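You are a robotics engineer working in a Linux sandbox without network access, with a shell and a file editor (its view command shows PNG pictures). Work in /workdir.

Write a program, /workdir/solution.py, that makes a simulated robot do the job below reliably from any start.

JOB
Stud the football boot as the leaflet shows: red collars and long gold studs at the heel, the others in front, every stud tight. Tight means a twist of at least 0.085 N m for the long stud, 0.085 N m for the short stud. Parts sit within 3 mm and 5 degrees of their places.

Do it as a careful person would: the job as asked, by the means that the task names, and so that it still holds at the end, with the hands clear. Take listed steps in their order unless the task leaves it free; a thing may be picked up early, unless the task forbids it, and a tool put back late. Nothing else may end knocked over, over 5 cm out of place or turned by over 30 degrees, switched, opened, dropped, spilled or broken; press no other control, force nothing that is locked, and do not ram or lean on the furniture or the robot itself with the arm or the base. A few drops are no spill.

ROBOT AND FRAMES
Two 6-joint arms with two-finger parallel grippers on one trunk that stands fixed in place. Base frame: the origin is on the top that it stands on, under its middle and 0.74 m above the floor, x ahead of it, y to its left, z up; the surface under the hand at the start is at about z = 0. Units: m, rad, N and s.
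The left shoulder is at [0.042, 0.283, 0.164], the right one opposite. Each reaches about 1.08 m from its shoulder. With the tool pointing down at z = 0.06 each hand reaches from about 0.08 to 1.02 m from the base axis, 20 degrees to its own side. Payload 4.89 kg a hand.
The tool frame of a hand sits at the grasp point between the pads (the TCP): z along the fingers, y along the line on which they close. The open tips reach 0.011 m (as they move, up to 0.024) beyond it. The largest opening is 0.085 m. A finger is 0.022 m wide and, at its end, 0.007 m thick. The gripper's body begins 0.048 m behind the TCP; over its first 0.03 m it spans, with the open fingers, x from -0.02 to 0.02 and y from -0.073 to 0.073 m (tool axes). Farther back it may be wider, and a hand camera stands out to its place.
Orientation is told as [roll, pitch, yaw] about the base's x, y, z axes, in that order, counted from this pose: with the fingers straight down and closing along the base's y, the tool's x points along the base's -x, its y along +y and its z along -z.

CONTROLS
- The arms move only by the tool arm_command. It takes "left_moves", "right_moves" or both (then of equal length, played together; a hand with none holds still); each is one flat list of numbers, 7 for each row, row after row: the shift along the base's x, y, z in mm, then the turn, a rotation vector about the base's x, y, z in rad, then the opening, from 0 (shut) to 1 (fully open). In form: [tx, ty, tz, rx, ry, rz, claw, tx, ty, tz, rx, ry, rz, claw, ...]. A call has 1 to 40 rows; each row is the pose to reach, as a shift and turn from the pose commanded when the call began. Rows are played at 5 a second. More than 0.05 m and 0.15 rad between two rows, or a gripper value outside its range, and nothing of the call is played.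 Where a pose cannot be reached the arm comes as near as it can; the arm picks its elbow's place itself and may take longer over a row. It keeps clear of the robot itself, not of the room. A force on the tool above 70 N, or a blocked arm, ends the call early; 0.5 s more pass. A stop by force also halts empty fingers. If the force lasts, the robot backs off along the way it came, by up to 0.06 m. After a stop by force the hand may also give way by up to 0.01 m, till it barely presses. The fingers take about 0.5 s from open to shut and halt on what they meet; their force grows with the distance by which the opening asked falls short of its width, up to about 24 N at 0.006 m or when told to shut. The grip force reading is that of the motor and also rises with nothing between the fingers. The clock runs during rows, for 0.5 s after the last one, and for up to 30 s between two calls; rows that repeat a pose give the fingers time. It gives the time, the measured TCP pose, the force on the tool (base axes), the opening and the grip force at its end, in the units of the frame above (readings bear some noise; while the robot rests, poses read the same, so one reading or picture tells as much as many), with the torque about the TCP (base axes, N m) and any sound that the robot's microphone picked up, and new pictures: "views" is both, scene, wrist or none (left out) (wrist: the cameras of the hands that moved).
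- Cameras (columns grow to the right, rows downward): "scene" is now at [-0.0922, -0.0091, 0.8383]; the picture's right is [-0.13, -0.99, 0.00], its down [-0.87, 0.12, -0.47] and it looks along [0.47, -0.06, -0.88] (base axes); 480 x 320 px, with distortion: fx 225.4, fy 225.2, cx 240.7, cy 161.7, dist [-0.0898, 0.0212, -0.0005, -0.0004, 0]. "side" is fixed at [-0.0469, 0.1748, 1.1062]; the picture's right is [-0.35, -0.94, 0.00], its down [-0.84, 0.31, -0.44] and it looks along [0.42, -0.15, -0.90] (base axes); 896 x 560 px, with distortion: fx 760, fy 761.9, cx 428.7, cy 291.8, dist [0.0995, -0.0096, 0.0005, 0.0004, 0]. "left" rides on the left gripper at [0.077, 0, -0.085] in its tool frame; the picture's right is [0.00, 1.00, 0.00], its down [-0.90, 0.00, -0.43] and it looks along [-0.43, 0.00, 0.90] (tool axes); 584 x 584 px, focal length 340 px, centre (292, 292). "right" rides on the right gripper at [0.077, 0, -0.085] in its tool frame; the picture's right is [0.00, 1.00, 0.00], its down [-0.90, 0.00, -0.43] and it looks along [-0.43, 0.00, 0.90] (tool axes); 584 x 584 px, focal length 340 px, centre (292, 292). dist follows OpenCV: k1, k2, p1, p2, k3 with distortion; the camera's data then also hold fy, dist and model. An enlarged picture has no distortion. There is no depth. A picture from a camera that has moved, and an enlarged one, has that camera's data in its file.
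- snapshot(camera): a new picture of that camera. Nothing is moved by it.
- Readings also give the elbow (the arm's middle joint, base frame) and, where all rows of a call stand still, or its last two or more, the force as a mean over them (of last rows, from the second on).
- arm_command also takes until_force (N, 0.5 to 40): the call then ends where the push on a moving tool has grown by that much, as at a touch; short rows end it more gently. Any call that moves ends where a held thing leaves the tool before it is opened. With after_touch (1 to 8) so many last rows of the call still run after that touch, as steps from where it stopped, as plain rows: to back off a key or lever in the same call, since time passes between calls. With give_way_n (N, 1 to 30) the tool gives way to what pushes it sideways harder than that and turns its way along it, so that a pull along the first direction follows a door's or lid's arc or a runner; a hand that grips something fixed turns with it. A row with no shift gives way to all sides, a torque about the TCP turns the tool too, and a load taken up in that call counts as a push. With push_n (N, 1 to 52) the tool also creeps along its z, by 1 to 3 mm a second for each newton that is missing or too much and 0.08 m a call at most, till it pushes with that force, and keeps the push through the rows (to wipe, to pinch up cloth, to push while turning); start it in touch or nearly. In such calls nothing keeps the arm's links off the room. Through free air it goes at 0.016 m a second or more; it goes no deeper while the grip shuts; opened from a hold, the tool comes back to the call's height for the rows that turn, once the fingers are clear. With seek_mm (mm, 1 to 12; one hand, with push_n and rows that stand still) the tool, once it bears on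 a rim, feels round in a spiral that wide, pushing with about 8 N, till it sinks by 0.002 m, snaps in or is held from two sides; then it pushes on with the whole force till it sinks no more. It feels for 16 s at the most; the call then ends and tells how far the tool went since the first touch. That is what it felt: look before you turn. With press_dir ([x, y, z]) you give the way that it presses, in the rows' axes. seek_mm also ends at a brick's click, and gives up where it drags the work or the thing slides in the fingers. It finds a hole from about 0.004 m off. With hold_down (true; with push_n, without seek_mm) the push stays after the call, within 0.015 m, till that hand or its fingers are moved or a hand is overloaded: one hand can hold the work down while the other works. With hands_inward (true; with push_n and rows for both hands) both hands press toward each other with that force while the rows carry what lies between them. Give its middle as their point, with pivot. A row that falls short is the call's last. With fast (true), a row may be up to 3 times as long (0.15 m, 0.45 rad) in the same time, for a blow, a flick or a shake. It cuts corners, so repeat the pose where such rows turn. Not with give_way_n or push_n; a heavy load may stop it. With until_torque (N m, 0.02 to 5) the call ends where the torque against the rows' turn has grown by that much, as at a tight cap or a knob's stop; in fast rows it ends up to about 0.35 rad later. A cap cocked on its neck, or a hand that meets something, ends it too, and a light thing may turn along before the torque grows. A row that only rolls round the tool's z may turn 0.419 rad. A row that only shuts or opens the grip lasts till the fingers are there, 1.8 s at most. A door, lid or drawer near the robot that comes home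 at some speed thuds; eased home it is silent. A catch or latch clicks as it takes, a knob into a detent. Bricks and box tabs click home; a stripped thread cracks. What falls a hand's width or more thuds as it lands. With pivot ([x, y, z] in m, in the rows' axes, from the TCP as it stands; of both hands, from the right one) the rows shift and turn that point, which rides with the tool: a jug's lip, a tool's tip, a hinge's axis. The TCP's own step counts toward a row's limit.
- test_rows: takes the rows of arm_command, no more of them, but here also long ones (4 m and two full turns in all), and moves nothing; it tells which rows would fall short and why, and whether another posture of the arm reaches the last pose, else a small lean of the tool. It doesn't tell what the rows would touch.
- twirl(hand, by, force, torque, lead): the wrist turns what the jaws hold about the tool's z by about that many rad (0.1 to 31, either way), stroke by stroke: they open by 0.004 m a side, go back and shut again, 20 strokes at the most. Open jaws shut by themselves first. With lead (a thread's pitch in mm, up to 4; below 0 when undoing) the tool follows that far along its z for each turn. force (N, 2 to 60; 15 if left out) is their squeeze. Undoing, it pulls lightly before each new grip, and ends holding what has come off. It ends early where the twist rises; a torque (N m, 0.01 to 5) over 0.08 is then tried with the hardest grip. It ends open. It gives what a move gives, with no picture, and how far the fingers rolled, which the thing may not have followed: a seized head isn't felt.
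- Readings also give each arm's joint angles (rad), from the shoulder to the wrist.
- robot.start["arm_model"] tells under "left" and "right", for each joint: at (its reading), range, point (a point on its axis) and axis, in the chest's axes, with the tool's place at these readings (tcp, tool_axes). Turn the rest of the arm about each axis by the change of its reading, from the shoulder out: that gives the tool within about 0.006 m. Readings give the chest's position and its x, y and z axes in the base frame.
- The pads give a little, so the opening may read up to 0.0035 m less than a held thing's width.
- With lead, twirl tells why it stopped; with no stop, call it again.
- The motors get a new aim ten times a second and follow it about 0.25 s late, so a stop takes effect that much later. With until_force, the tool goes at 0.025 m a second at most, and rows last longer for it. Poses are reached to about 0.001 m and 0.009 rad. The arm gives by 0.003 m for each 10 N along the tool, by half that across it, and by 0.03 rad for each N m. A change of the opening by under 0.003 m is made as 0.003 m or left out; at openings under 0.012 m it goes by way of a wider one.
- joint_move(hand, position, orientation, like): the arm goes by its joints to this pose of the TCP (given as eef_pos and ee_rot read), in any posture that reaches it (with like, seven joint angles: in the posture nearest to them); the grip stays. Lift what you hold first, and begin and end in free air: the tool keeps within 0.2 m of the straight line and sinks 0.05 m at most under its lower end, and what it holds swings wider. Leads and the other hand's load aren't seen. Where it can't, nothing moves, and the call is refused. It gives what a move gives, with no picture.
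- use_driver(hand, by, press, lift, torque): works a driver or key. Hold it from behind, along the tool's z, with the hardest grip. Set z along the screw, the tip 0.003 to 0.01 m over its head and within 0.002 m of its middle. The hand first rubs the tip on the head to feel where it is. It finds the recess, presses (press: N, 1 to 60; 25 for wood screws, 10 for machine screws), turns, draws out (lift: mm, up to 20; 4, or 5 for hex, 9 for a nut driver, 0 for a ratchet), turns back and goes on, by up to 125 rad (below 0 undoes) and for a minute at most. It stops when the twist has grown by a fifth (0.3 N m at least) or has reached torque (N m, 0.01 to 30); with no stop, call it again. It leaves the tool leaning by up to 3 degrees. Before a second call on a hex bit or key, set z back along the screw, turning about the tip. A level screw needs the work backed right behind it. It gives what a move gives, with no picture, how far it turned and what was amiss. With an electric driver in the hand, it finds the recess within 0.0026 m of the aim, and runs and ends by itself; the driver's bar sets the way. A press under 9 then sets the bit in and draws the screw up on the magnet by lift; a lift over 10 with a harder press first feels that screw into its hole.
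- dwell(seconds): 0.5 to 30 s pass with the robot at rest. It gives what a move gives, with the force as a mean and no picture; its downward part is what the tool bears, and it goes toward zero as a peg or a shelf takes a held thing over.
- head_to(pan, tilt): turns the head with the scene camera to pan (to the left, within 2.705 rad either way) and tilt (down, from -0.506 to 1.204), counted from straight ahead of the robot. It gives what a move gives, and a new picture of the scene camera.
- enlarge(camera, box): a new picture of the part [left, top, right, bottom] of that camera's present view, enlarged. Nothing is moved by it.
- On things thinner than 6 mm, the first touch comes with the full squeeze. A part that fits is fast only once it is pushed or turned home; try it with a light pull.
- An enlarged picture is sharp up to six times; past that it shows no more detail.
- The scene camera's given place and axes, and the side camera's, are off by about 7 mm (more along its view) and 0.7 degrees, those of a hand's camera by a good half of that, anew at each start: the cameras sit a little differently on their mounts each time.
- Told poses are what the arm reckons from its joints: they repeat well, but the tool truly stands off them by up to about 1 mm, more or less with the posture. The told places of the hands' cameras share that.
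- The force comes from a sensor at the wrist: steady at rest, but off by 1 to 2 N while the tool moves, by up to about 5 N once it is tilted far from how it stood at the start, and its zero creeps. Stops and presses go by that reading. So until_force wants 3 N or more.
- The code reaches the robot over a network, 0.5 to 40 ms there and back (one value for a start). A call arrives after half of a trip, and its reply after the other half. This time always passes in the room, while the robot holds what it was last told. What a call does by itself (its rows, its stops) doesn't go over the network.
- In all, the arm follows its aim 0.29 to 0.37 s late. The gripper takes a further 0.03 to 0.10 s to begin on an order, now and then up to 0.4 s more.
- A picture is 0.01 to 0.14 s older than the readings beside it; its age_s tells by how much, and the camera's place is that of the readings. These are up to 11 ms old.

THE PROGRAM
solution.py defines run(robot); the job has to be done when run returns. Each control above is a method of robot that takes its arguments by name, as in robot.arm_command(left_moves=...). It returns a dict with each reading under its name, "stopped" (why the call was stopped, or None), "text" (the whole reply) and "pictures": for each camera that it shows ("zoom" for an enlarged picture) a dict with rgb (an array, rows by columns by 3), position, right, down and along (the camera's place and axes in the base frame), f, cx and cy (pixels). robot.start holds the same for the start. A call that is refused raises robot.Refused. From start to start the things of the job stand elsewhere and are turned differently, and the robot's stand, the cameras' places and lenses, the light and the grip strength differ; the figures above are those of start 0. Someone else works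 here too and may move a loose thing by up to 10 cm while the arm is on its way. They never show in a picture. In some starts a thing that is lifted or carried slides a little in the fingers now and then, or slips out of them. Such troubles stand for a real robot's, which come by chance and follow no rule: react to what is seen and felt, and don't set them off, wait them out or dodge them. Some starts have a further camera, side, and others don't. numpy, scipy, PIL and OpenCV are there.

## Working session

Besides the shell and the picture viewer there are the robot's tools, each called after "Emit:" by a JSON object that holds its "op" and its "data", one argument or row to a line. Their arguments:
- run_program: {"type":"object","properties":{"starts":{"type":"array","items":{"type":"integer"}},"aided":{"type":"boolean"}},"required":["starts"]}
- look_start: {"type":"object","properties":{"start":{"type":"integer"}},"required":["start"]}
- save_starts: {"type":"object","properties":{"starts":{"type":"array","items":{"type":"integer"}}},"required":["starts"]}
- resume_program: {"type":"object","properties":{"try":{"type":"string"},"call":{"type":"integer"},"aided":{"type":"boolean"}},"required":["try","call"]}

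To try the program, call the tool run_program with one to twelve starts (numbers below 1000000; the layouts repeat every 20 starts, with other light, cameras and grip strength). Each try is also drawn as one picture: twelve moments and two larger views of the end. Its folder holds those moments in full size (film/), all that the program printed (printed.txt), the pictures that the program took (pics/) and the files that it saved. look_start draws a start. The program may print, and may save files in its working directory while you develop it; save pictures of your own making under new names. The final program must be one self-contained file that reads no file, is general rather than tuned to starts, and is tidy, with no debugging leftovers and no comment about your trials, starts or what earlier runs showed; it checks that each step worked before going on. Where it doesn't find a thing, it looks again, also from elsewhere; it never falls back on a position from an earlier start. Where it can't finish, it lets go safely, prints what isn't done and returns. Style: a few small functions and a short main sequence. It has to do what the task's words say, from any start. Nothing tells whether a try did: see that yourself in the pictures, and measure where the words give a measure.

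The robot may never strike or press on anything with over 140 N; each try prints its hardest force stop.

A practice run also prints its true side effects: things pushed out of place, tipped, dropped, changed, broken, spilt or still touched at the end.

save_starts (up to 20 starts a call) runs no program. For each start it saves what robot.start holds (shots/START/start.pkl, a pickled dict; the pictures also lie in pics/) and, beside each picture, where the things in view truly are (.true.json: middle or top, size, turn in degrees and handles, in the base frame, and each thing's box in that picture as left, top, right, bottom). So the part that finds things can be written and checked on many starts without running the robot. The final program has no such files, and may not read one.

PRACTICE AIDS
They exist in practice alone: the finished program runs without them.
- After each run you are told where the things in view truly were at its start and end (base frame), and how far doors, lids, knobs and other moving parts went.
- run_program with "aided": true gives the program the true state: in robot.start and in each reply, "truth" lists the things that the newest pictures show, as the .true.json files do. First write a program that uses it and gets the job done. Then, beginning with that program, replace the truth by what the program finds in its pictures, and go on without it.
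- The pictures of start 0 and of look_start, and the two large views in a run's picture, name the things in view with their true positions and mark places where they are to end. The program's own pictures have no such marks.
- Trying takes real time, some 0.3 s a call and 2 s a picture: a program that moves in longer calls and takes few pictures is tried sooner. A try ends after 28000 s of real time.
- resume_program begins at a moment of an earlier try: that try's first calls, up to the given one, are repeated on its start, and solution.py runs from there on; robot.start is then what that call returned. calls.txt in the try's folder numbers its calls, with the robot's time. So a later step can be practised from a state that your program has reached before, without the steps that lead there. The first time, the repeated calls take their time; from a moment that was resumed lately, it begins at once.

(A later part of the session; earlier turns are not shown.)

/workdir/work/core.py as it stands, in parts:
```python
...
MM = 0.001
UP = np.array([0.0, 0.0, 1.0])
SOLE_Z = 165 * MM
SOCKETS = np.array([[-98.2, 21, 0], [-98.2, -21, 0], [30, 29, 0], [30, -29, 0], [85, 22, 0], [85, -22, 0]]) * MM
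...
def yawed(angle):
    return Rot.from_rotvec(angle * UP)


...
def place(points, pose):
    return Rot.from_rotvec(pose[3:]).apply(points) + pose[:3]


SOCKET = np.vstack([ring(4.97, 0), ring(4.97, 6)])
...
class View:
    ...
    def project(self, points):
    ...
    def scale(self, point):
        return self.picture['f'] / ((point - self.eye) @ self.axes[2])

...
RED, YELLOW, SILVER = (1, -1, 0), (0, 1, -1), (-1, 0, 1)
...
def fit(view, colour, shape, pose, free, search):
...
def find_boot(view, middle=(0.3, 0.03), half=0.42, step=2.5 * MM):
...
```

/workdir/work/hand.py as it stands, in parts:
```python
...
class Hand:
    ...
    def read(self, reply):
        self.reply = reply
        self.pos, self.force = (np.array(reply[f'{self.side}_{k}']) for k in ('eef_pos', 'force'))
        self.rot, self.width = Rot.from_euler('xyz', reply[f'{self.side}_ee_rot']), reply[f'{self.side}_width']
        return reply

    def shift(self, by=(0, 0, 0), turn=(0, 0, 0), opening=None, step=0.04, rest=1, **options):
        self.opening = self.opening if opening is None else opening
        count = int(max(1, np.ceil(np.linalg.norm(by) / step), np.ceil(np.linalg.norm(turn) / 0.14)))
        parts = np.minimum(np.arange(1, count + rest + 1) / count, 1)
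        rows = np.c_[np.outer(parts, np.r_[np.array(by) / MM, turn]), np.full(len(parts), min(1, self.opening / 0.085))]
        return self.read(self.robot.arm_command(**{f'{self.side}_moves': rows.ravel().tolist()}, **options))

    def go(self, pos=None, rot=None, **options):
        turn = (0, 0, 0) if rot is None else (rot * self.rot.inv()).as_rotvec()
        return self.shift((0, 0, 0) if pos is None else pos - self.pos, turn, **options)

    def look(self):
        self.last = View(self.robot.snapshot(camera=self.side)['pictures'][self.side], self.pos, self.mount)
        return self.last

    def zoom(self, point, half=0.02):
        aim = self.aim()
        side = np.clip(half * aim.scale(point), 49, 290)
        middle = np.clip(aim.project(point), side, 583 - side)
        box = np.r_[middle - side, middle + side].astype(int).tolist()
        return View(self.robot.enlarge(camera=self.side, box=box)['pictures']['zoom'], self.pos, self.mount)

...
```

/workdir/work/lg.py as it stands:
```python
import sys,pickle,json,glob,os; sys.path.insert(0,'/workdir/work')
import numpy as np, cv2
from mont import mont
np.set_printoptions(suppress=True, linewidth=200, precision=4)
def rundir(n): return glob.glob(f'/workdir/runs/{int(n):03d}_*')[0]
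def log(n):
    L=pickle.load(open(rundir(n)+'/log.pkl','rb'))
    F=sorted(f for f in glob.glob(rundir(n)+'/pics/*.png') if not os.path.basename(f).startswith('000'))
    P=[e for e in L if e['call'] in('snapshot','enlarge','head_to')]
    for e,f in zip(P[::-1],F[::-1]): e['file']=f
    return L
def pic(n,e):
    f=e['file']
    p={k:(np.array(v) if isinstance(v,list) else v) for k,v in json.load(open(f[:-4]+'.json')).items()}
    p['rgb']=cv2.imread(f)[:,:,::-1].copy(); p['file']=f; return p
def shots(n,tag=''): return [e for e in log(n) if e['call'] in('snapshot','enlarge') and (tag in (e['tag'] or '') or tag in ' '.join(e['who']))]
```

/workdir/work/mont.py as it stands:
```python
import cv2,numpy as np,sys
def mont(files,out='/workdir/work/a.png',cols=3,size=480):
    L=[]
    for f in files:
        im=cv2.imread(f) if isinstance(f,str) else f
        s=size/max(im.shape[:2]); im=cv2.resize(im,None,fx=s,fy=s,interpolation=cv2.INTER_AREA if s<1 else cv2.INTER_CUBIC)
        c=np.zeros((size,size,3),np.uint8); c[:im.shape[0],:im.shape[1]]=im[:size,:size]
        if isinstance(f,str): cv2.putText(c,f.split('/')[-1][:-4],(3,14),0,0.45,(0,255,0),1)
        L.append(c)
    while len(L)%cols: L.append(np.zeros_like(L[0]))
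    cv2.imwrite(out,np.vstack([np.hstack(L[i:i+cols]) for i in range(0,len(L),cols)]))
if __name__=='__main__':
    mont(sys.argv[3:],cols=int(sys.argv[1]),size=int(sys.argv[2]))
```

Emit:
{"op": "run_program", "data": {
  "starts": [1]
}}

```text
start 1: the program ran to its end; ended at 0 s after 3 calls; force stops 0; side effects: none; picture: runs/012_start1/film.png
truly, at the start (base frame, m): football boot middle [0.352, 0.093, 0.086], turned -82.0 degrees; red stud collar middle [0.348, 0.377, 0.014], turned -171.0 degrees; red stud collar middle [0.324, 0.275, 0.014], turned -49.0 degrees; yellow stud collar middle [0.305, 0.375, 0.014], turned -90.0 degrees; yellow stud collar middle [0.305, 0.33, 0.014], turned -90.0 degrees; yellow stud collar middle [0.365, 0.33, 0.014], turned -90.0 degrees; yellow stud collar middle [0.365, 0.285, 0.014], turned -90.0 degrees; long stud middle [0.309, -0.192, 0.025], turned -88.0 degrees; long stud middle [0.371, -0.235, 0.025], turned -88.0 degrees; short stud middle [0.308, -0.147, 0.023], turned -88.0 degrees; short stud middle [0.368, -0.145, 0.023], turned -88.0 degrees; short stud middle [0.369, -0.19, 0.023], turned -88.0 degrees; short stud middle [0.311, -0.237, 0.023], turned -88.0 degrees; boot leaflet middle [0.57, 0.38, 0.133], turned -91.0 degrees; stud board middle [0.339, -0.191, 0.01], turned -88.0 degrees; collar board middle [0.335, 0.33, 0.005], turned -90.0 degrees
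truly, at the end (base frame, m): football boot middle [0.352, 0.093, 0.086], turned -82.0 degrees; red stud collar middle [0.348, 0.377, 0.014], turned -171.0 degrees; red stud collar middle [0.324, 0.275, 0.014], turned -49.0 degrees; yellow stud collar middle [0.305, 0.375, 0.014], turned -90.0 degrees; yellow stud collar middle [0.305, 0.33, 0.014], turned -90.0 degrees; yellow stud collar middle [0.365, 0.33, 0.014], turned -90.0 degrees; yellow stud collar middle [0.365, 0.285, 0.014], turned -90.0 degrees; long stud middle [0.309, -0.192, 0.025], turned -88.0 degrees; long stud middle [0.371, -0.235, 0.025], turned -88.0 degrees; short stud middle [0.308, -0.147, 0.023], turned -88.0 degrees; short stud middle [0.368, -0.145, 0.023], turned -88.0 degrees; short stud middle [0.369, -0.19, 0.023], turned -88.0 degrees; short stud middle [0.311, -0.237, 0.023], turned -88.0 degrees; boot leaflet middle [0.57, 0.38, 0.133], turned -91.0 degrees; stud board middle [0.339, -0.191, 0.01], turned -88.0 degrees; collar board middle [0.335, 0.33, 0.005], turned -90.0 degrees
0.2 0.28 {'stopped': None, 'text': "left hand would fall short: row 2 (row 2: the arm would meet the robot's body; short by 0.113 m and 0.0 rad; no clear posture reaches the last pose from here; it does with the tool turned by [0.192, 0.192, 0.0] rad about the base axes)", 'left hand would fall short': "row 2 (row 2: the arm would meet the robot's body; short by 0.113 m and 0.0 rad; no clear posture reaches the last pose from here; it does with the tool turned by [0.192, 0.192, 0.0] rad about the base axes)", 'pictures': {}} 0.41371679306030273
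0.25 0.28 {'stopped': None, 'text': "left hand would fall short: row 2 (row 2: the arm would meet the robot's body; short by 0.013 m and 0.0 rad; no clear posture reaches the last pose from here; it does with the tool turned by [-0.192, 0.192, 0.0] rad about the base axes)", 'left hand would fall short': "row 2 (row 2: the arm would meet the robot's body; short by 0.013 m and 0.0 rad; no clear posture reaches the last pose from here; it does with the tool turned by [-0.192, 0.192, 0.0] rad about the base axes)", 'pictures': {}} 0.2518939971923828
0.3 0.28 {'stopped': None, 'text': 'every row is in reach', 'every row is in reach': '', 'pictures': {}} 0.1507265567779541
```

```bash
cd /workdir; python3 - <<'E'
import json,glob,pickle,numpy as np
np.set_printoptions(suppress=True, linewidth=200, precision=3)
A={}
for s in range(20):
    T={}
    for f in glob.glob(f'shots/{s}/pics/*.true.json'):
        d=json.load(open(f))
        for t in (d if isinstance(d,list) else d.get('things',[])):
            T[(t['name'],tuple(np.round(t.get('centre',t.get('top')),3)))]=t
    A[s]=list(T.values())
    col=[k[1][:2] for k in T if 'stud collar' in k[0]]; stu=[k[1][:2] for k in T if k[0] in('long stud','short stud')]
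    print(s,'dL',np.sort(np.linalg.norm(np.array(col)-(0.06,0.42),axis=1)),'dR',np.sort(np.linalg.norm(np.array(stu)-(0.06,-0.42),axis=1)), [k[1] for k in T if k[0]=='football boot'])
pickle.dump(A,open('work/layouts.pkl','wb'))
E
cat > work/t.py <<'E'
def run(robot):
    hs={s:Hand(robot,s) for s in('left','right')}
    hs['left'].go(np.array([0.30,0.62,0.33]),yawed(0))
    for side in ('left','right'):
        h=hs[side]
        if side=='right': h.read(robot.dwell(seconds=0.5))
        print(side)
        for x in np.arange(0.40,0.11,-0.035):
            line=''
            for y in np.arange(0.5,-0.01,-0.05):
                a=np.array([x,y,0.30])-h.pos; b=np.array([x,y,0.03])-h.pos
                r=robot.test_rows(**{side+'_moves':np.r_[a/MM,0,0,0,0.3,b/MM,0,0,0,0.3].tolist()})
                t=r['text']
                line+= ' .' if 'every row' in t else ' 1' if 'row 1' in t else ' B' if 'body' in t else ' ?'
                if line[-1] in '1?' and side=='right': last=t
            print(round(x,3),line)
    print(last)
E
cat work/core.py work/hand.py work/t.py > solution.py
```

```text
0 dL [0.24  0.27  0.291 0.303 0.316 0.344] dR [0.22  0.239 0.265 0.277 0.292 0.314] [(np.float64(0.306), np.float64(-0.011), np.float64(0.086))]
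1 dL [0.249 0.261 0.291 0.301 0.318 0.334] dR [0.311 0.338 0.362 0.369 0.385 0.413] [(np.float64(0.352), np.float64(0.093), np.float64(0.086))]
2 dL [0.217 0.235 0.269 0.272 0.291 0.315] dR [0.232 0.262 0.282 0.295 0.308 0.336] [(np.float64(0.284), np.float64(0.022), np.float64(0.086))]
3 dL [0.225 0.246 0.274 0.281 0.298 0.32 ] dR [0.256 0.283 0.309 0.313 0.331 0.357] [(np.float64(0.287), np.float64(0.008), np.float64(0.086))]
4 dL [0.195 0.199 0.213 0.246 0.253 0.269] dR [0.325 0.359 0.366 0.395 0.406 0.433] [(np.float64(0.275), np.float64(0.132), np.float64(0.086))]
5 dL [0.154 0.202 0.226 0.235 0.248 0.286] dR [0.204 0.236 0.252 0.273 0.279 0.31 ] [(np.float64(0.208), np.float64(0.033), np.float64(0.086))]
6 dL [0.21  0.232 0.26  0.266 0.284 0.307] dR [0.234 0.258 0.287 0.288 0.309 0.333] [(np.float64(0.301), np.float64(-0.006), np.float64(0.086))]
7 dL [0.277 0.295 0.323 0.326 0.346 0.37 ] dR [0.283 0.31  0.335 0.342 0.358 0.386] [(np.float64(0.357), np.float64(0.09), np.float64(0.086))]
8 dL [0.287 0.313 0.32  0.347 0.362 0.387] dR [0.266 0.288 0.314 0.322 0.34  0.363] [(np.float64(0.308), np.float64(0.009), np.float64(0.086))]
9 dL [0.202 0.238 0.244 0.267 0.278 0.309] dR [0.178 0.212 0.224 0.25  0.253 0.285] [(np.float64(0.237), np.float64(-0.024), np.float64(0.086))]
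10 dL [0.218 0.237 0.257 0.272 0.282 0.325] dR [0.181 0.211 0.232 0.246 0.256 0.285] [(np.float64(0.235), np.float64(-0.026), np.float64(0.086))]
11 dL [0.195 0.229 0.242 0.266 0.27  0.297] dR [0.172 0.197 0.226 0.229 0.245 0.272] [(np.float64(0.263), np.float64(0.03), np.float64(0.086))]
12 dL [0.232 0.25  0.275 0.289 0.305 0.325] dR [0.237 0.267 0.288 0.3   0.312 0.341] [(np.float64(0.305), np.float64(0.008), np.float64(0.086))]
13 dL [0.243 0.272 0.293 0.305 0.318 0.333] dR [0.208 0.235 0.261 0.265 0.283 0.309] [(np.float64(0.319), np.float64(-0.047), np.float64(0.086))]
14 dL [0.29  0.315 0.344 0.361 0.365 0.39 ] dR [0.261 0.281 0.307 0.317 0.334 0.356] [(np.float64(0.344), np.float64(-0.014), np.float64(0.086))]
15 dL [0.215 0.244 0.266 0.277 0.29  0.319] dR [0.237 0.265 0.289 0.298 0.312 0.34 ] [(np.float64(0.301), np.float64(0.004), np.float64(0.086))]
16 dL [0.217 0.22  0.269 0.272 0.291 0.315] dR [0.245 0.277 0.294 0.311 0.32  0.351] [(np.float64(0.295), np.float64(-0.061), np.float64(0.086))]
17 dL [0.217 0.242 0.271 0.272 0.292 0.317] dR [0.252 0.281 0.303 0.313 0.327 0.356] [(np.float64(0.254), np.float64(-0.02), np.float64(0.086))]
18 dL [0.233 0.264 0.281 0.311 0.325 0.362] dR [0.224 0.249 0.277 0.279 0.298 0.324] [(np.float64(0.279), np.float64(-0.034), np.float64(0.086))]
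19 dL [0.243 0.28  0.283 0.316 0.32  0.351] dR [0.143 0.163 0.192 0.2   0.215 0.238] [(np.float64(0.248), np.float64(-0.075), np.float64(0.086))]
```

Emit:
{"op": "run_program", "data": {
  "starts": [1]
}}

```text
start 1: the program ran to its end; ended at 6 s after 200 calls; force stops 0; side effects: none; picture: runs/013_start1/film.png
truly, at the start (base frame, m): football boot middle [0.352, 0.093, 0.086], turned -82.0 degrees; red stud collar middle [0.348, 0.377, 0.014], turned -171.0 degrees; red stud collar middle [0.324, 0.275, 0.014], turned -49.0 degrees; yellow stud collar middle [0.305, 0.375, 0.014], turned -90.0 degrees; yellow stud collar middle [0.305, 0.33, 0.014], turned -90.0 degrees; yellow stud collar middle [0.365, 0.33, 0.014], turned -90.0 degrees; yellow stud collar middle [0.365, 0.285, 0.014], turned -90.0 degrees; long stud middle [0.309, -0.192, 0.025], turned -88.0 degrees; long stud middle [0.371, -0.235, 0.025], turned -88.0 degrees; short stud middle [0.308, -0.147, 0.023], turned -88.0 degrees; short stud middle [0.368, -0.145, 0.023], turned -88.0 degrees; short stud middle [0.369, -0.19, 0.023], turned -88.0 degrees; short stud middle [0.311, -0.237, 0.023], turned -88.0 degrees; boot leaflet middle [0.57, 0.38, 0.133], turned -91.0 degrees; stud board middle [0.339, -0.191, 0.01], turned -88.0 degrees; collar board middle [0.335, 0.33, 0.005], turned -90.0 degrees
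truly, at the end (base frame, m): football boot middle [0.352, 0.093, 0.086], turned -82.0 degrees; red stud collar middle [0.348, 0.377, 0.014], turned -171.0 degrees; red stud collar middle [0.324, 0.275, 0.014], turned -49.0 degrees; yellow stud collar middle [0.305, 0.375, 0.014], turned -90.0 degrees; yellow stud collar middle [0.305, 0.33, 0.014], turned -90.0 degrees; yellow stud collar middle [0.365, 0.33, 0.014], turned -90.0 degrees; yellow stud collar middle [0.365, 0.285, 0.014], turned -90.0 degrees; long stud middle [0.309, -0.192, 0.025], turned -88.0 degrees; long stud middle [0.371, -0.235, 0.025], turned -88.0 degrees; short stud middle [0.308, -0.147, 0.023], turned -88.0 degrees; short stud middle [0.368, -0.145, 0.023], turned -88.0 degrees; short stud middle [0.369, -0.19, 0.023], turned -88.0 degrees; short stud middle [0.311, -0.237, 0.023], turned -88.0 degrees; stud board middle [0.339, -0.191, 0.01], turned -88.0 degrees; boot leaflet middle [0.57, 0.38, 0.133], turned -91.0 degrees; collar board middle [0.335, 0.33, 0.005], turned -90.0 degrees
left
0.4  . . . . . . . . . . .
0.365  . . . . . . . . . . .
0.33  . . . . . . . . . . .
0.295  . B B . . . . . . . .
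0.26  B B B B B . . . . . .
0.225  B 1 1 1 B B . . . . .
0.19  B 1 1 1 1 1 1 . . . .
0.155  1 1 1 1 1 1 1 1 1 1 .
0.12  1 1 1 1 1 1 1 1 1 1 1
right
0.4  1 1 1 1 . . . . . . .
0.365  1 1 1 ? . . . . . . .
0.33  1 1 1 ? ? . . . . . .
0.295  1 1 1 ? 1 1 . . . . .
0.26  1 1 1 1 1 1 1 . . . .
0.225  1 1 1 1 1 1 1 1 ? . .
0.19  1 1 1 1 1 1 1 1 1 . .
0.155  1 1 1 1 1 1 1 1 1 . .
0.12  1 1 1 1 1 1 1 1 1 . .
right hand would fall short: row 1, 2 (row 1: the arm would meet the other arm; short by 0.076 m and 0.0 rad; another posture of the arm reaches the last pose)
```

```bash
cd /workdir; python3 - <<'E'
import sys; sys.path.insert(0,'work')
from lg import *
L=log(11)
t=0
for e in L:
    r=e['reply']
    if e['call']=='twirl': print(e['n'],round(r['t']-t,1),e['kw'],r.get('fingers rolled'),r.get('strokes'),r['stopped'])
    t=r.get('t',t)
E
grep -n -i twirl runs/*/calls.txt | head -20; grep -h -i -B1 -A1 twirl runs/009_start1/calls.txt; cat runs/009_start1/printed.txt | cut -c1-300 | head -50; ls -la --time-style=full-iso runs/011_start1 runs/011_start1/pics | head -40
```

```text
121 2.2 {'hand': 'right', 'by': 20, 'force': 15, 'torque': 0.12, 'lead': 0.8} 0.0 0 the jaws are shut, and hold nothing
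149 69.7 {'hand': 'right', 'by': 20, 'force': 15, 'torque': 0.12, 'lead': 0.8} 19.024 7 None
150 70.0 {'hand': 'right', 'by': 20, 'force': 15, 'torque': 0.12, 'lead': 0.8} 18.85 7 None
151 60.2 {'hand': 'right', 'by': 20, 'force': 15, 'torque': 0.12, 'lead': 0.8} 15.708 6 None
279 2.2 {'hand': 'right', 'by': 20, 'force': 15, 'torque': 0.12, 'lead': 0.8} 0.0 0 the jaws are shut, and hold nothing
307 2.4 {'hand': 'right', 'by': 20, 'force': 15, 'torque': 0.12, 'lead': 0.8} 0.0 0 the jaws are shut, and hold nothing
335 2.5 {'hand': 'right', 'by': 20, 'force': 15, 'torque': 0.12, 'lead': 0.8} 0.0 0 the jaws are shut, and hold nothing
363 2.5 {'hand': 'right', 'by': 20, 'force': 15, 'torque': 0.12, 'lead': 0.8} 0.0 0 the jaws are shut, and hold nothing
runs/008_start1/calls.txt:76:76 153.5 s twirl
runs/008_start1/calls.txt:78:78 212.6 s twirl
runs/008_start1/calls.txt:80:80 270.7 s twirl
runs/008_start1/calls.txt:82:82 282.0 s twirl
runs/011_start1/calls.txt:121:121 170.2 s twirl
runs/011_start1/calls.txt:149:149 274.6 s twirl
runs/011_start1/calls.txt:150:150 344.6 s twirl
runs/011_start1/calls.txt:151:151 404.8 s twirl
runs/011_start1/calls.txt:279:279 552.6 s twirl
runs/011_start1/calls.txt:307:307 591.1 s twirl
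runs/011_start1/calls.txt:335:335 629.0 s twirl
runs/011_start1/calls.txt:363:363 667.2 s twirl
== off 0
above pos [0.3601 0.1928 0.211 ] rot [-0.0032 -0.003   1.499 ] F [0.5 0.9 0.1] T [-0.14, 0.08, 0.0] w 0.014 21.9  t 110.3
touch pos [0.36   0.1931 0.2041] rot [-0.0016 -0.0015  1.499 ] F [-0.4  1.1  1. ] T [-0.11, -0.06, 0.03] w 0.014 21.9 stopped in row 2 (right hand): the force on the tool changed by as much as was asked; the commanded pose now lies on the row's line, as far along as the tool got t 111.6
push pos [0.36   0.1931 0.2041] rot [-0.0032 -0.003   1.499 ] F [-0.9  0.   4.8] T [-0.12, -0.05, 0.02] w 0.014 22.1  t 113.0
roll pos [0.3601 0.1926 0.2037] rot [-0.0024  0.0022 -1.498 ] F [ 0.4 -3.7  5.2] T [-0.17, 0.04, 0.01] w 0.014 21.5  t 118.3
    ["right joints allow a turn about the tool's z of: [0.524, -5.411]"]
pull pos [0.3601 0.1926 0.2037] rot [-0.0024  0.0022 -1.498 ] F [ 0.7 -0.2  0.4] T [-0.04, 0.02, 0.0] w 0.014 22.0 stopped in row 5 (right hand): the force on the tool changed by as much as was asked; the commanded pose now lies on the row's line, as far along as the tool got t 119.8
undo pos [0.3599 0.1931 0.204 ] rot [ 0.0001 -0.0028  2.299 ] F [-0.3  0.3  0.3] T [-0.07, -0.03, 0.01] w 0.014 21.7  t 127.2
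pull pos [0.3596 0.193  0.2112] rot [ 0.0001 -0.0028  2.297 ] F [0.5 0.9 0.3] T [-0.14, 0.08, 0.0] w 0.014 21.9  t 129.7
== off 0.8
above pos [0.3607 0.1935 0.2109] rot [0.0016 0.0015 1.503 ] F [ 0.3  0.5 -0.7] T [-0.08, 0.06, -0.01] w 0.014 22.0  t 131.7
touch pos [0.36   0.1929 0.2039] rot [0.0016 0.0015 1.503 ] F [0.2 0.3 1.3] T [-0.05, -0.01, 0.01] w 0.014 21.4 stopped in row 2 (right hand): the force on the tool changed by as much as was asked; the commanded pose now lies on the row's line, as far along as the tool got t 133.0
push pos [0.36   0.1929 0.2038] rot [0.0016 0.0015 1.503 ] F [-0.2 -0.3  5.3] T [-0.09, 0.04, 0.02] w 0.014 21.4  t 134.5
roll pos [0.3599 0.1925 0.2034] rot [ 0.0001 -0.0031 -1.496 ] F [-0.3 -3.3  5.3] T [-0.13, 0.03, 0.04] w 0.014 21.5  t 139.7
    ["right joints allow a turn about the tool's z of: [0.524, -5.411]"]
pull pos [0.36   0.1924 0.2034] rot [ 0.0001 -0.0031 -1.498 ] F [0.  0.3 0.1] T [-0.13, -0.01, 0.03] w 0.014 21.5 stopped in row 5 (right hand): the force on the tool changed by as much as was asked; the commanded pose now lies on the row's line, as far along as the tool got t 141.3
undo pos [0.36   0.1929 0.2038] rot [-0.0023  0.001   2.304 ] F [-0.8 -0.3 -0.2] T [0.02, -0.11, 0.01] w 0.014 21.9  t 148.7
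pull pos [0.3599 0.193  0.2113] rot [-0.0023  0.001   2.302 ] F [-0.3  0.6 -0.3] T [-0.11, -0.03, -0.02] w 0.014 21.6  t 151.2
== off 1.3
above pos [0.3595 0.1942 0.2109] rot [-0.0015  0.0016  1.504 ] F [0.1 0.2 0.3] T [-0.04, 0.04, 0.0] w 0.014 21.6  t 153.2
touch pos [0.3601 0.1937 0.2037] rot [-0.0015  0.0016  1.504 ] F [ 0.3 -0.4  1.2] T [0.02, 0.0, 0.02] w 0.014 21.7 stopped in row 2 (right hand): the force on the tool changed by as much as was asked; the commanded pose now lies on the row's line, as far along as the tool got t 154.5
push pos [0.3601 0.1936 0.2037] rot [-0.0031  0.0001  1.504 ] F [-0.3 -0.9  5.1] T [-0.04, 0.02, 0.01] w 0.014 21.8  t 156.0
roll pos [0.3599 0.1921 0.2033] rot [-0.0015 -0.0016 -1.494 ] F [ 0.7 -3.1  2.4] T [-0.21, -0.02, 0.0] w 0.014 21.8  t 161.2
    ["right joints allow a turn about the tool's z of: [0.524, -5.411]"]
pull pos [0.3599 0.1922 0.2033] rot [-0.0015 -0.0016 -1.494 ] F [ 0.8 -3.2  0. ] T [-0.07, -0.01, 0.0] w 0.014 21.9 stopped in row 5 (right hand): the force on the tool changed by as much as was asked; the commanded pose now lies on the row's line, as far along as the tool got t 162.8
undo pos [0.3598 0.1934 0.2036] rot [-0.0038 -0.0024  2.304 ] F [-0.1 -0.6  0.7] T [0.05, 0.07, -0.01] w 0.014 22.5  t 170.1
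pull pos [0.3599 0.1935 0.2115] rot [-0.0038 -0.0024  2.302 ] F [ 0.2  0.  -0.3] T [-0.01, 0.04, 0.01] w 0.014 21.9  t 172.6
== off 2.0
above pos [0.3602 0.1947 0.2108] rot [0.0001 0.0031 1.503 ] F [ 0.  -0.2 -0.1] T [0.01, 0.03, 0.02] w 0.014 21.8  t 174.7
touch pos [0.3599 0.1943 0.2037] rot [0.0001 0.0031 1.503 ] F [0.5 0.1 1.1] T [-0.06, 0.1, 0.02] w 0.014 21.9 stopped in row 2 (right hand): the force on the tool changed by as much as was asked; the commanded pose now lies on the row's line, as far along as the tool got t 175.9
push pos [0.3599 0.1943 0.2037] rot [0.0001 0.0031 1.503 ] F [ 0.1 -0.7  4.6] T [-0.08, 0.11, 0.02] w 0.014 22.0  t 177.4
roll pos [0.3601 0.1918 0.2031] rot [-0.0068 -0.0042 -1.494 ] F [ -2.4 -10.6   5.4] T [-0.34, 0.04, 0.05] w 0.014 21.7  t 182.7
    ["right joints allow a turn about the tool's z of: [0.524, -5.411]"]
pull pos [0.3601 0.1918 0.2031] rot [-0.0083 -0.0058 -1.494 ] F [ 0.3 -3.   0.5] T [-0.06, 0.04, 0.01] w 0.014 22.3 stopped in row 3 (right hand): the force on the tool changed by as much as was asked; the commanded pose now lies on the row's line, as far along as the tool got t 183.8
undo pos [0.3594 0.1941 0.2034] rot [-0.0019  0.005   2.302 ] F [-0.8 -0.7 -0.1] T [0.03, 0.02, 0.03] w 0.014 22.0  t 191.2
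pull pos [0.3595 0.1944 0.2052] rot [-0.0029  0.0027  2.302 ] F [-1.   0.5  0.1] T [-0.14, -0.07, 0.01] w 0.014 22.2 stopped in row 5 (right hand): the force on the tool changed by as much as was asked; the commanded pose now lies on the row's line, as far along as the tool got t 192.8
[{'name': 'long stud', 'centre': [0.36, 0.193, 0.185], 'size': [0.014, 0.016, 0.025], 'yaw': 42.0, 'tilt': 0, 'foot_top_z': [0.172, 0.197]}, {'name': 'long stud', 'centre': [0.371, -0.235, 0.025], 'size': [0.014, 0.016, 0.025], 'yaw': -88.0, 'tilt': 0, 'foot_top_z': [0.012, 0.037]}]
runs/011_start1:
total 3044
drwxr-xr-x  4 agent agent    4096 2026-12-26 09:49:10.573769997 +0000 .
drwxr-xr-x 14 agent agent    4096 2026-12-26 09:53:12.873778853 +0000 ..
-rw-r--r--  1 agent agent    8187 1970-01-01 00:00:00.000000000 +0000 calls.txt
drwxr-xr-x  2 agent agent    4096 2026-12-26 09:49:10.537769996 +0000 film
-rw-r--r--  1 agent agent 1602191 1970-01-01 00:00:00.000000000 +0000 film.png
-rw-r--r--  1 agent agent 1444792 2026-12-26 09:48:32.673768612 +0000 log.pkl
drwxr-xr-x  2 agent agent   12288 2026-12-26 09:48:26.266689486 +0000 pics
-rw-r--r--  1 agent agent    9422 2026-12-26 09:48:32.673768612 +0000 printed.txt
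-rw-r--r--  1 agent agent   20299 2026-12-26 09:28:14.822574033 +0000 solution.py

runs/011_start1/pics:
total 52784
drwxr-xr-x 2 agent agent  12288 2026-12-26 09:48:26.266689486 +0000 .
drwxr-xr-x 4 agent agent   4096 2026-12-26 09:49:10.573769997 +0000 ..
-rw-r--r-- 1 agent agent    195 1970-01-01 00:00:00.000000000 +0000 000_left.json
-rw-r--r-- 1 agent agent 533855 1970-01-01 00:00:00.000000000 +0000 000_left.png
-rw-r--r-- 1 agent agent    193 1970-01-01 00:00:00.000000000 +0000 000_right.json
-rw-r--r-- 1 agent agent 446598 1970-01-01 00:00:00.000000000 +0000 000_right.png
-rw-r--r-- 1 agent agent    278 1970-01-01 00:00:00.000000000 +0000 000_scene.json
-rw-r--r-- 1 agent agent 234057 1970-01-01 00:00:00.000000000 +0000 000_scene.png
-rw-r--r-- 1 agent agent    274 1970-01-01 00:00:00.000000000 +0000 000_side.json
-rw-r--r-- 1 agent agent 666761 1970-01-01 00:00:00.000000000 +0000 000_side.png
-rw-r--r-- 1 agent agent    192 1970-01-01 00:00:00.000000000 +0000 009_right.json
-rw-r--r-- 1 agent agent 456203 1970-01-01 00:00:00.000000000 +0000 009_right.png
-rw-r--r-- 1 agent agent    199 1970-01-01 00:00:00.000000000 +0000 011_right.json
-rw-r--r-- 1 agent agent 454655 1970-01-01 00:00:00.000000000 +0000 011_right.png
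-rw-r--r-- 1 agent agent    199 1970-01-01 00:00:00.000000000 +0000 014_right.json
-rw-r--r-- 1 agent agent 465300 1970-01-01 00:00:00.000000000 +0000 014_right.png
-rw-r--r-- 1 agent agent    197 1970-01-01 00:00:00.000000000 +0000 016_right.json
-rw-r--r-- 1 agent agent 447607 1970-01-01 00:00:00.000000000 +0000 016_right.png
-rw-r--r-- 1 agent agent    199 1970-01-01 00:00:00.000000000 +0000 019_right.json
-rw-r--r-- 1 agent agent 466501 1970-01-01 00:00:00.000000000 +0000 019_right.png
-rw-r--r-- 1 agent agent    194 1970-01-01 00:00:00.000000000 +0000 021_right.json
-rw-r--r-- 1 agent agent 449474 1970-01-01 00:00:00.000000000 +0000 021_right.png
-rw-r--r-- 1 agent agent    195 1970-01-01 00:00:00.000000000 +0000 027_left.json
-rw-r--r-- 1 agent agent 522050 1970-01-01 00:00:00.000000000 +0000 027_left.png
-rw-r--r-- 1 agent agent    196 1970-01-01 00:00:00.000000000 +0000 030_left.json
-rw-r--r-- 1 agent agent 517129 1970-01-01 00:00:00.000000000 +0000 030_left.png
```

```bash
cd /workdir; python3 - <<'E'
import sys,os; sys.path.insert(0,'work')
from lg import *
L=log(11)
t=0;rows=[];prev=None
for e in L:
    t=e['reply'].get('t',t)
    if 'file' in e:
        m=os.path.getmtime(e['file'])
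        if prev: rows.append((e['n']-prev[0],t-prev[1],m-prev[2],e['call']=='enlarge'))
        prev=(e['n'],t,m)
R=np.array(rows,float); print(R[:12]); print(R[R[:,1]>50])
k=R[:,1]<50
A=np.c_[R[k,0],R[k,1],R[k,3],1-R[k,3]]
print(np.linalg.lstsq(A,R[k,2],rcond=None)[0])
E
cat > work/t.py <<'E'
def run(robot):
    import time
    h=Hand(robot,'left'); print(time.time()%10000)
    for i in range(3):
        t=time.time(); robot.dwell(seconds=10); print('dwell',time.time()-t)
    t=time.time(); h.look(); print('look',time.time()-t)
    t=time.time(); h.zoom(h.pos); print('zoom',time.time()-t)
    t=time.time(); h.shift(0.001*UP,views='wrist'); print('shift+look',time.time()-t)
    print(time.time()%10000)
E
cat work/core.py work/hand.py work/t.py > solution.py
```

```text
[[2.  4.  0.  0. ]
 [2.  5.1 0.  0. ]
 [2.  2.  0.  0. ]
 [2.  5.  0.  0. ]
 [2.  3.3 0.  0. ]
 [5.  8.5 0.  0. ]
 [2.  4.1 0.  0. ]
 [2.  5.1 0.  0. ]
 [2.  2.  0.  0. ]
 [2.  5.  0.  0. ]
 [2.  3.3 0.  0. ]
 [4.  6.6 0.  0. ]]
[[ 11.  212.7   0.    1. ]]
[0. 0. 0. 0.]
```

Emit:
{"op": "run_program", "data": {
  "starts": [1,5,7]
}}

```text
start 1: the program ran to its end; ended at 33 s after 6 calls; force stops 0; side effects: none; picture: runs/014_start1/film.png
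truly, at the start (base frame, m): football boot middle [0.352, 0.093, 0.086], turned -82.0 degrees; red stud collar middle [0.348, 0.377, 0.014], turned -171.0 degrees; red stud collar middle [0.324, 0.275, 0.014], turned -49.0 degrees; yellow stud collar middle [0.305, 0.375, 0.014], turned -90.0 degrees; yellow stud collar middle [0.305, 0.33, 0.014], turned -90.0 degrees; yellow stud collar middle [0.365, 0.33, 0.014], turned -90.0 degrees; yellow stud collar middle [0.365, 0.285, 0.014], turned -90.0 degrees; long stud middle [0.309, -0.192, 0.025], turned -88.0 degrees; long stud middle [0.371, -0.235, 0.025], turned -88.0 degrees; short stud middle [0.308, -0.147, 0.023], turned -88.0 degrees; short stud middle [0.368, -0.145, 0.023], turned -88.0 degrees; short stud middle [0.369, -0.19, 0.023], turned -88.0 degrees; short stud middle [0.311, -0.237, 0.023], turned -88.0 degrees; boot leaflet middle [0.57, 0.38, 0.133], turned -91.0 degrees; stud board middle [0.339, -0.191, 0.01], turned -88.0 degrees; collar board middle [0.335, 0.33, 0.005], turned -90.0 degrees
truly, at the end (base frame, m): football boot middle [0.352, 0.093, 0.086], turned -82.0 degrees; red stud collar middle [0.348, 0.377, 0.014], turned -171.0 degrees; red stud collar middle [0.324, 0.275, 0.014], turned -49.0 degrees; yellow stud collar middle [0.305, 0.375, 0.014], turned -90.0 degrees; yellow stud collar middle [0.305, 0.33, 0.014], turned -90.0 degrees; yellow stud collar middle [0.365, 0.33, 0.014], turned -90.0 degrees; yellow stud collar middle [0.365, 0.285, 0.014], turned -90.0 degrees; long stud middle [0.309, -0.192, 0.025], turned -88.0 degrees; long stud middle [0.371, -0.235, 0.025], turned -88.0 degrees; short stud middle [0.308, -0.147, 0.023], turned -88.0 degrees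; short stud middle [0.368, -0.145, 0.023], turned -88.0 degrees; short stud middle [0.369, -0.19, 0.023], turned -88.0 degrees; short stud middle [0.311, -0.237, 0.023], turned -88.0 degrees; boot leaflet middle [0.57, 0.38, 0.133], turned -91.0 degrees; stud board middle [0.339, -0.191, 0.01], turned -88.0 degrees; collar board middle [0.335, 0.33, 0.005], turned -90.0 degrees
8964.189909696579
dwell 9.606279611587524
dwell 9.66322112083435
dwell 9.647616863250732
look 1.4077284336090088
zoom 0.7342226505279541
shift+look 1.8890931606292725
8997.138374090195

start 5: the program ran to its end; ended at 33 s after 6 calls; force stops 0; side effects: none; picture: runs/014_start5/film.png
truly, at the start (base frame, m): football boot middle [0.208, 0.033, 0.086], turned -128.0 degrees; red stud collar middle [0.265, 0.325, 0.014], turned -90.0 degrees; red stud collar middle [0.205, 0.235, 0.014], turned -90.0 degrees; yellow stud collar middle [0.194, 0.344, 0.014], turned -47.0 degrees; yellow stud collar middle [0.205, 0.28, 0.014], turned -90.0 degrees; yellow stud collar middle [0.265, 0.28, 0.014], turned -90.0 degrees; yellow stud collar middle [0.263, 0.219, 0.014], turned -94.0 degrees; long stud middle [0.211, -0.238, 0.025], turned -90.0 degrees; long stud middle [0.271, -0.283, 0.025], turned -90.0 degrees; short stud middle [0.211, -0.193, 0.023], turned -90.0 degrees; short stud middle [0.271, -0.193, 0.023], turned -90.0 degrees; short stud middle [0.271, -0.238, 0.023], turned -90.0 degrees; short stud middle [0.211, -0.283, 0.023], turned -90.0 degrees; boot leaflet middle [0.464, 0.374, 0.133], turned -90.0 degrees
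truly, at the end (base frame, m): football boot middle [0.208, 0.033, 0.086], turned -128.0 degrees; red stud collar middle [0.265, 0.325, 0.014], turned -90.0 degrees; red stud collar middle [0.205, 0.235, 0.014], turned -90.0 degrees; yellow stud collar middle [0.194, 0.344, 0.014], turned -47.0 degrees; yellow stud collar middle [0.205, 0.28, 0.014], turned -90.0 degrees; yellow stud collar middle [0.265, 0.28, 0.014], turned -90.0 degrees; yellow stud collar middle [0.263, 0.219, 0.014], turned -94.0 degrees; long stud middle [0.211, -0.238, 0.025], turned -90.0 degrees; long stud middle [0.271, -0.283, 0.025], turned -90.0 degrees; short stud middle [0.211, -0.193, 0.023], turned -90.0 degrees; short stud middle [0.271, -0.193, 0.023], turned -90.0 degrees; short stud middle [0.271, -0.238, 0.023], turned -90.0 degrees; short stud middle [0.211, -0.283, 0.023], turned -90.0 degrees; boot leaflet middle [0.464, 0.374, 0.133], turned -90.0 degrees
8965.232678890228
dwell 11.395634651184082
dwell 10.909826755523682
dwell 11.037638902664185
look 1.3261394500732422
zoom 0.79183030128479
shift+look 2.3010737895965576
9002.99509859085

start 7: the program ran to its end; ended at 33 s after 6 calls; force stops 0; side effects: none; picture: runs/014_start7/film.png
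truly, at the start (base frame, m): football boot middle [0.357, 0.09, 0.086], turned -1.0 degrees; red stud collar middle [0.364, 0.301, 0.014], turned -89.0 degrees; red stud collar middle [0.305, 0.21, 0.014], turned -89.0 degrees; yellow stud collar middle [0.312, 0.304, 0.014], turned 56.0 degrees; yellow stud collar middle [0.305, 0.255, 0.014], turned -89.0 degrees; yellow stud collar middle [0.365, 0.256, 0.014], turned -89.0 degrees; yellow stud collar middle [0.365, 0.211, 0.014], turned -89.0 degrees; long stud middle [0.296, -0.219, 0.025], turned -90.0 degrees; long stud middle [0.356, -0.264, 0.025], turned -90.0 degrees; short stud middle [0.297, -0.174, 0.023], turned -90.0 degrees; short stud middle [0.357, -0.174, 0.023], turned -90.0 degrees; short stud middle [0.356, -0.219, 0.023], turned -90.0 degrees; short stud middle [0.296, -0.264, 0.023], turned -90.0 degrees; boot leaflet middle [0.568, 0.398, 0.133], turned -92.0 degrees; stud board middle [0.326, -0.219, 0.01], turned -90.0 degrees
truly, at the end (base frame, m): football boot middle [0.357, 0.09, 0.086], turned -1.0 degrees; red stud collar middle [0.364, 0.301, 0.014], turned -89.0 degrees; red stud collar middle [0.305, 0.21, 0.014], turned -89.0 degrees; yellow stud collar middle [0.312, 0.304, 0.014], turned 56.0 degrees; yellow stud collar middle [0.305, 0.255, 0.014], turned -89.0 degrees; yellow stud collar middle [0.365, 0.256, 0.014], turned -89.0 degrees; yellow stud collar middle [0.365, 0.211, 0.014], turned -89.0 degrees; long stud middle [0.296, -0.219, 0.025], turned -90.0 degrees; long stud middle [0.356, -0.264, 0.025], turned -90.0 degrees; short stud middle [0.297, -0.174, 0.023], turned -90.0 degrees; short stud middle [0.357, -0.174, 0.023], turned -90.0 degrees; short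 stud middle [0.356, -0.219, 0.023], turned -90.0 degrees; short stud middle [0.296, -0.264, 0.023], turned -90.0 degrees; boot leaflet middle [0.568, 0.398, 0.133], turned -92.0 degrees; stud board middle [0.326, -0.219, 0.01], turned -90.0 degrees
8962.10909152031
dwell 8.312799453735352
dwell 10.34740948677063
dwell 9.99009895324707
look 1.2100768089294434
zoom 0.7260620594024658
shift+look 1.8856773376464844
8994.581516504288
```

```bash
nproc; ps aux --sort=-%cpu | head -5
```

```text
2
USER       PID %CPU %MEM    VSZ   RSS TTY      STAT START   TIME COMMAND
root         1  0.2  0.3  65904 13544 ?        S<Ll 08:36   0:13 /process_api --firecracker-init --addr 0.0.0.0:2024 --max-ws-buffer-size 32768 --block-local-connections --log-vsock-port 5002 --control-vsock-port 5001 --listen-vsock-port 2024 --tcp-readiness-only --auth-required
root      1737  0.2  0.0      0     0 ?        I    09:43   0:01 [kdamond.0]
root      1748  0.0  0.0      0     0 ?        I    09:49   0:00 [kworker/1:0-virtio_vsock]
```

```bash
cd /workdir; cat > work/hand.py <<'E'

class Trouble(Exception):
    pass


class Hand:
    def __init__(self, robot, side):
        self.robot, self.side, self.out = robot, side, 1 if side == 'left' else -1
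        self.shoulder = np.array(robot.start['arm_model'][side]['point'][0][:2])
        self.read(robot.start)
        self.first, self.first_rot = robot.snapshot(camera=side)['pictures'][side], self.rot
        camera = View(self.first)
        self.mount, self.opening = np.r_[camera.axes @ (camera.eye - self.pos), 0, 0, 0], self.width

    def read(self, reply):
        self.reply = reply
        self.pos, self.force = (np.array(reply[f'{self.side}_{k}']) for k in ('eef_pos', 'force'))
        self.rot, self.width = Rot.from_euler('xyz', reply[f'{self.side}_ee_rot']), reply[f'{self.side}_width']
        return reply

    def shift(self, by=(0, 0, 0), turn=(0, 0, 0), opening=None, step=0.04, rest=1, **options):
        self.opening = self.opening if opening is None else opening
        count = int(max(1, np.ceil(np.linalg.norm(by) / step), np.ceil(np.linalg.norm(turn) / 0.14)))
        parts = np.minimum(np.arange(1, count + rest + 1) / count, 1)
        rows = np.c_[np.outer(parts, np.r_[np.array(by) / MM, turn]), np.full(len(parts), min(1, self.opening / 0.085))]
        return self.read(self.robot.arm_command(**{f'{self.side}_moves': rows.ravel().tolist()}, **options))

    def turn_to(self, rot):
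        return (rot * self.rot.inv()).as_rotvec()

    def go(self, pos=None, rot=None, **options):
        pos, rot = self.pos if pos is None else pos, self.rot if rot is None else rot
        self.shift(pos - self.pos, self.turn_to(rot), **options)
        return np.linalg.norm(pos - self.pos) < 3 * MM and np.linalg.norm(self.turn_to(rot)) < 0.03

    def reaches(self, *poses):
        rows = np.ravel([np.r_[(pos - self.pos) / MM, self.turn_to(rot), 0.3] for pos, rot in poses])
        return 'fall short' not in self.robot.test_rows(**{f'{self.side}_moves': rows.tolist()})['text']

    def look(self):
        return View(self.robot.snapshot(camera=self.side)['pictures'][self.side], self.pos, self.mount)

    def zoom(self, point, half=0.02):
        turn = self.rot * self.first_rot.inv()
        aim = View({**self.first, **{k: turn.apply(self.first[k]) for k in ('right', 'down', 'along')}}, self.pos, self.mount)
        side = np.clip(half * aim.scale(point), 49, 290)
        middle = np.clip(aim.project(point), side, 583 - side)
        box = np.r_[middle - side, middle + side].astype(int).tolist()
        return View(self.robot.enlarge(camera=self.side, box=box)['pictures']['zoom'], self.pos, self.mount)


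def upright(point, yaw=0.0):
    return np.r_[point, 0, 0, yaw]


def calibrate(hand, boot):
    seen = []
    for along, height, roll in ((0.0, 0.29, 0.0), (0.055, 0.225, 1.3), (-0.08, 0.225, -1.3), (0.055, 0.225, -1.3), (-0.06, 0.25, 1.3), (0.03, 0.24, 0)):
        hand.go(np.r_[place([along, 0, 0], boot)[:2], height], yawed(roll), rest=2)
        view = hand.look()
        if not seen:
            score, boot = find_boot(view, boot, 0.25)
            print('   boot', round(score, 2), boot)
        for k, socket in enumerate(place(SOCKETS, boot)):
            if np.all(abs(view.project(socket) - (292, 210)) < (260, 180)):
                pose, support = fit(view, YELLOW, SOCKET, upright(socket), (0, 1), 0.010)
                if support > 0.4:
                    seen.append((view, k, view.project(pose[:3] + 3 * MM * UP)))
    def misses(x):
        sockets = place(SOCKETS, np.r_[x[6:8], SOLE_Z + 3 * MM, 0, 0, x[8]])
        return np.concatenate([View(v.picture, v.tcp, x[:6]).project(sockets[k]) - px for v, k, px in seen])
    best = least_squares(misses, np.r_[hand.mount, boot[[0, 1, 5]]], loss='soft_l1', f_scale=0.3, x_scale=MM)
    hand.mount = best.x[:6]
    print('calib', hand.side, len(seen), (best.x * 1000).round(2), np.median(abs(best.fun)).round(2), np.abs(best.fun).max().round(2))
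    return np.r_[best.x[6:8], SOLE_Z, 0, 0, best.x[8]]
E
python3 - <<'E'
import sys; sys.path.insert(0,'/workdir/work')
from lg import *
L=shots(11)
fs=[e['file'] for e in L if e['call']=='snapshot']
print([(e['n'],e['tag']) for e in L if e['call']=='snapshot'])
mont([fs[i] for i in (0,1,12,13,15,17)],cols=3,size=420)
E
```

```text
[(7, 'calib'), (9, 'calib'), (11, 'calib'), (13, 'calib'), (15, 'calib'), (17, 'calib'), (22, 'calib'), (24, 'calib'), (26, 'calib'), (28, 'calib'), (30, 'calib'), (32, 'calib'), (36, 'survey red collar'), (49, 'boot'), (51, 'survey red collar'), (64, 'boot'), (66, 'survey red collar'), (79, 'boot'), (81, 'survey red collar'), (94, 'boot'), (98, 'survey long stud'), (111, 'boot'), (126, 'survey long stud'), (139, 'boot'), (158, 'survey yellow collar'), (171, 'boot'), (182, 'survey yellow collar'), (195, 'boot'), (206, 'survey yellow collar'), (219, 'boot'), (230, 'survey yellow collar'), (243, 'boot'), (256, 'survey short stud'), (269, 'boot'), (284, 'survey short stud'), (297, 'boot'), (312, 'survey short stud'), (325, 'boot'), (340, 'survey short stud'), (353, 'boot')]
```

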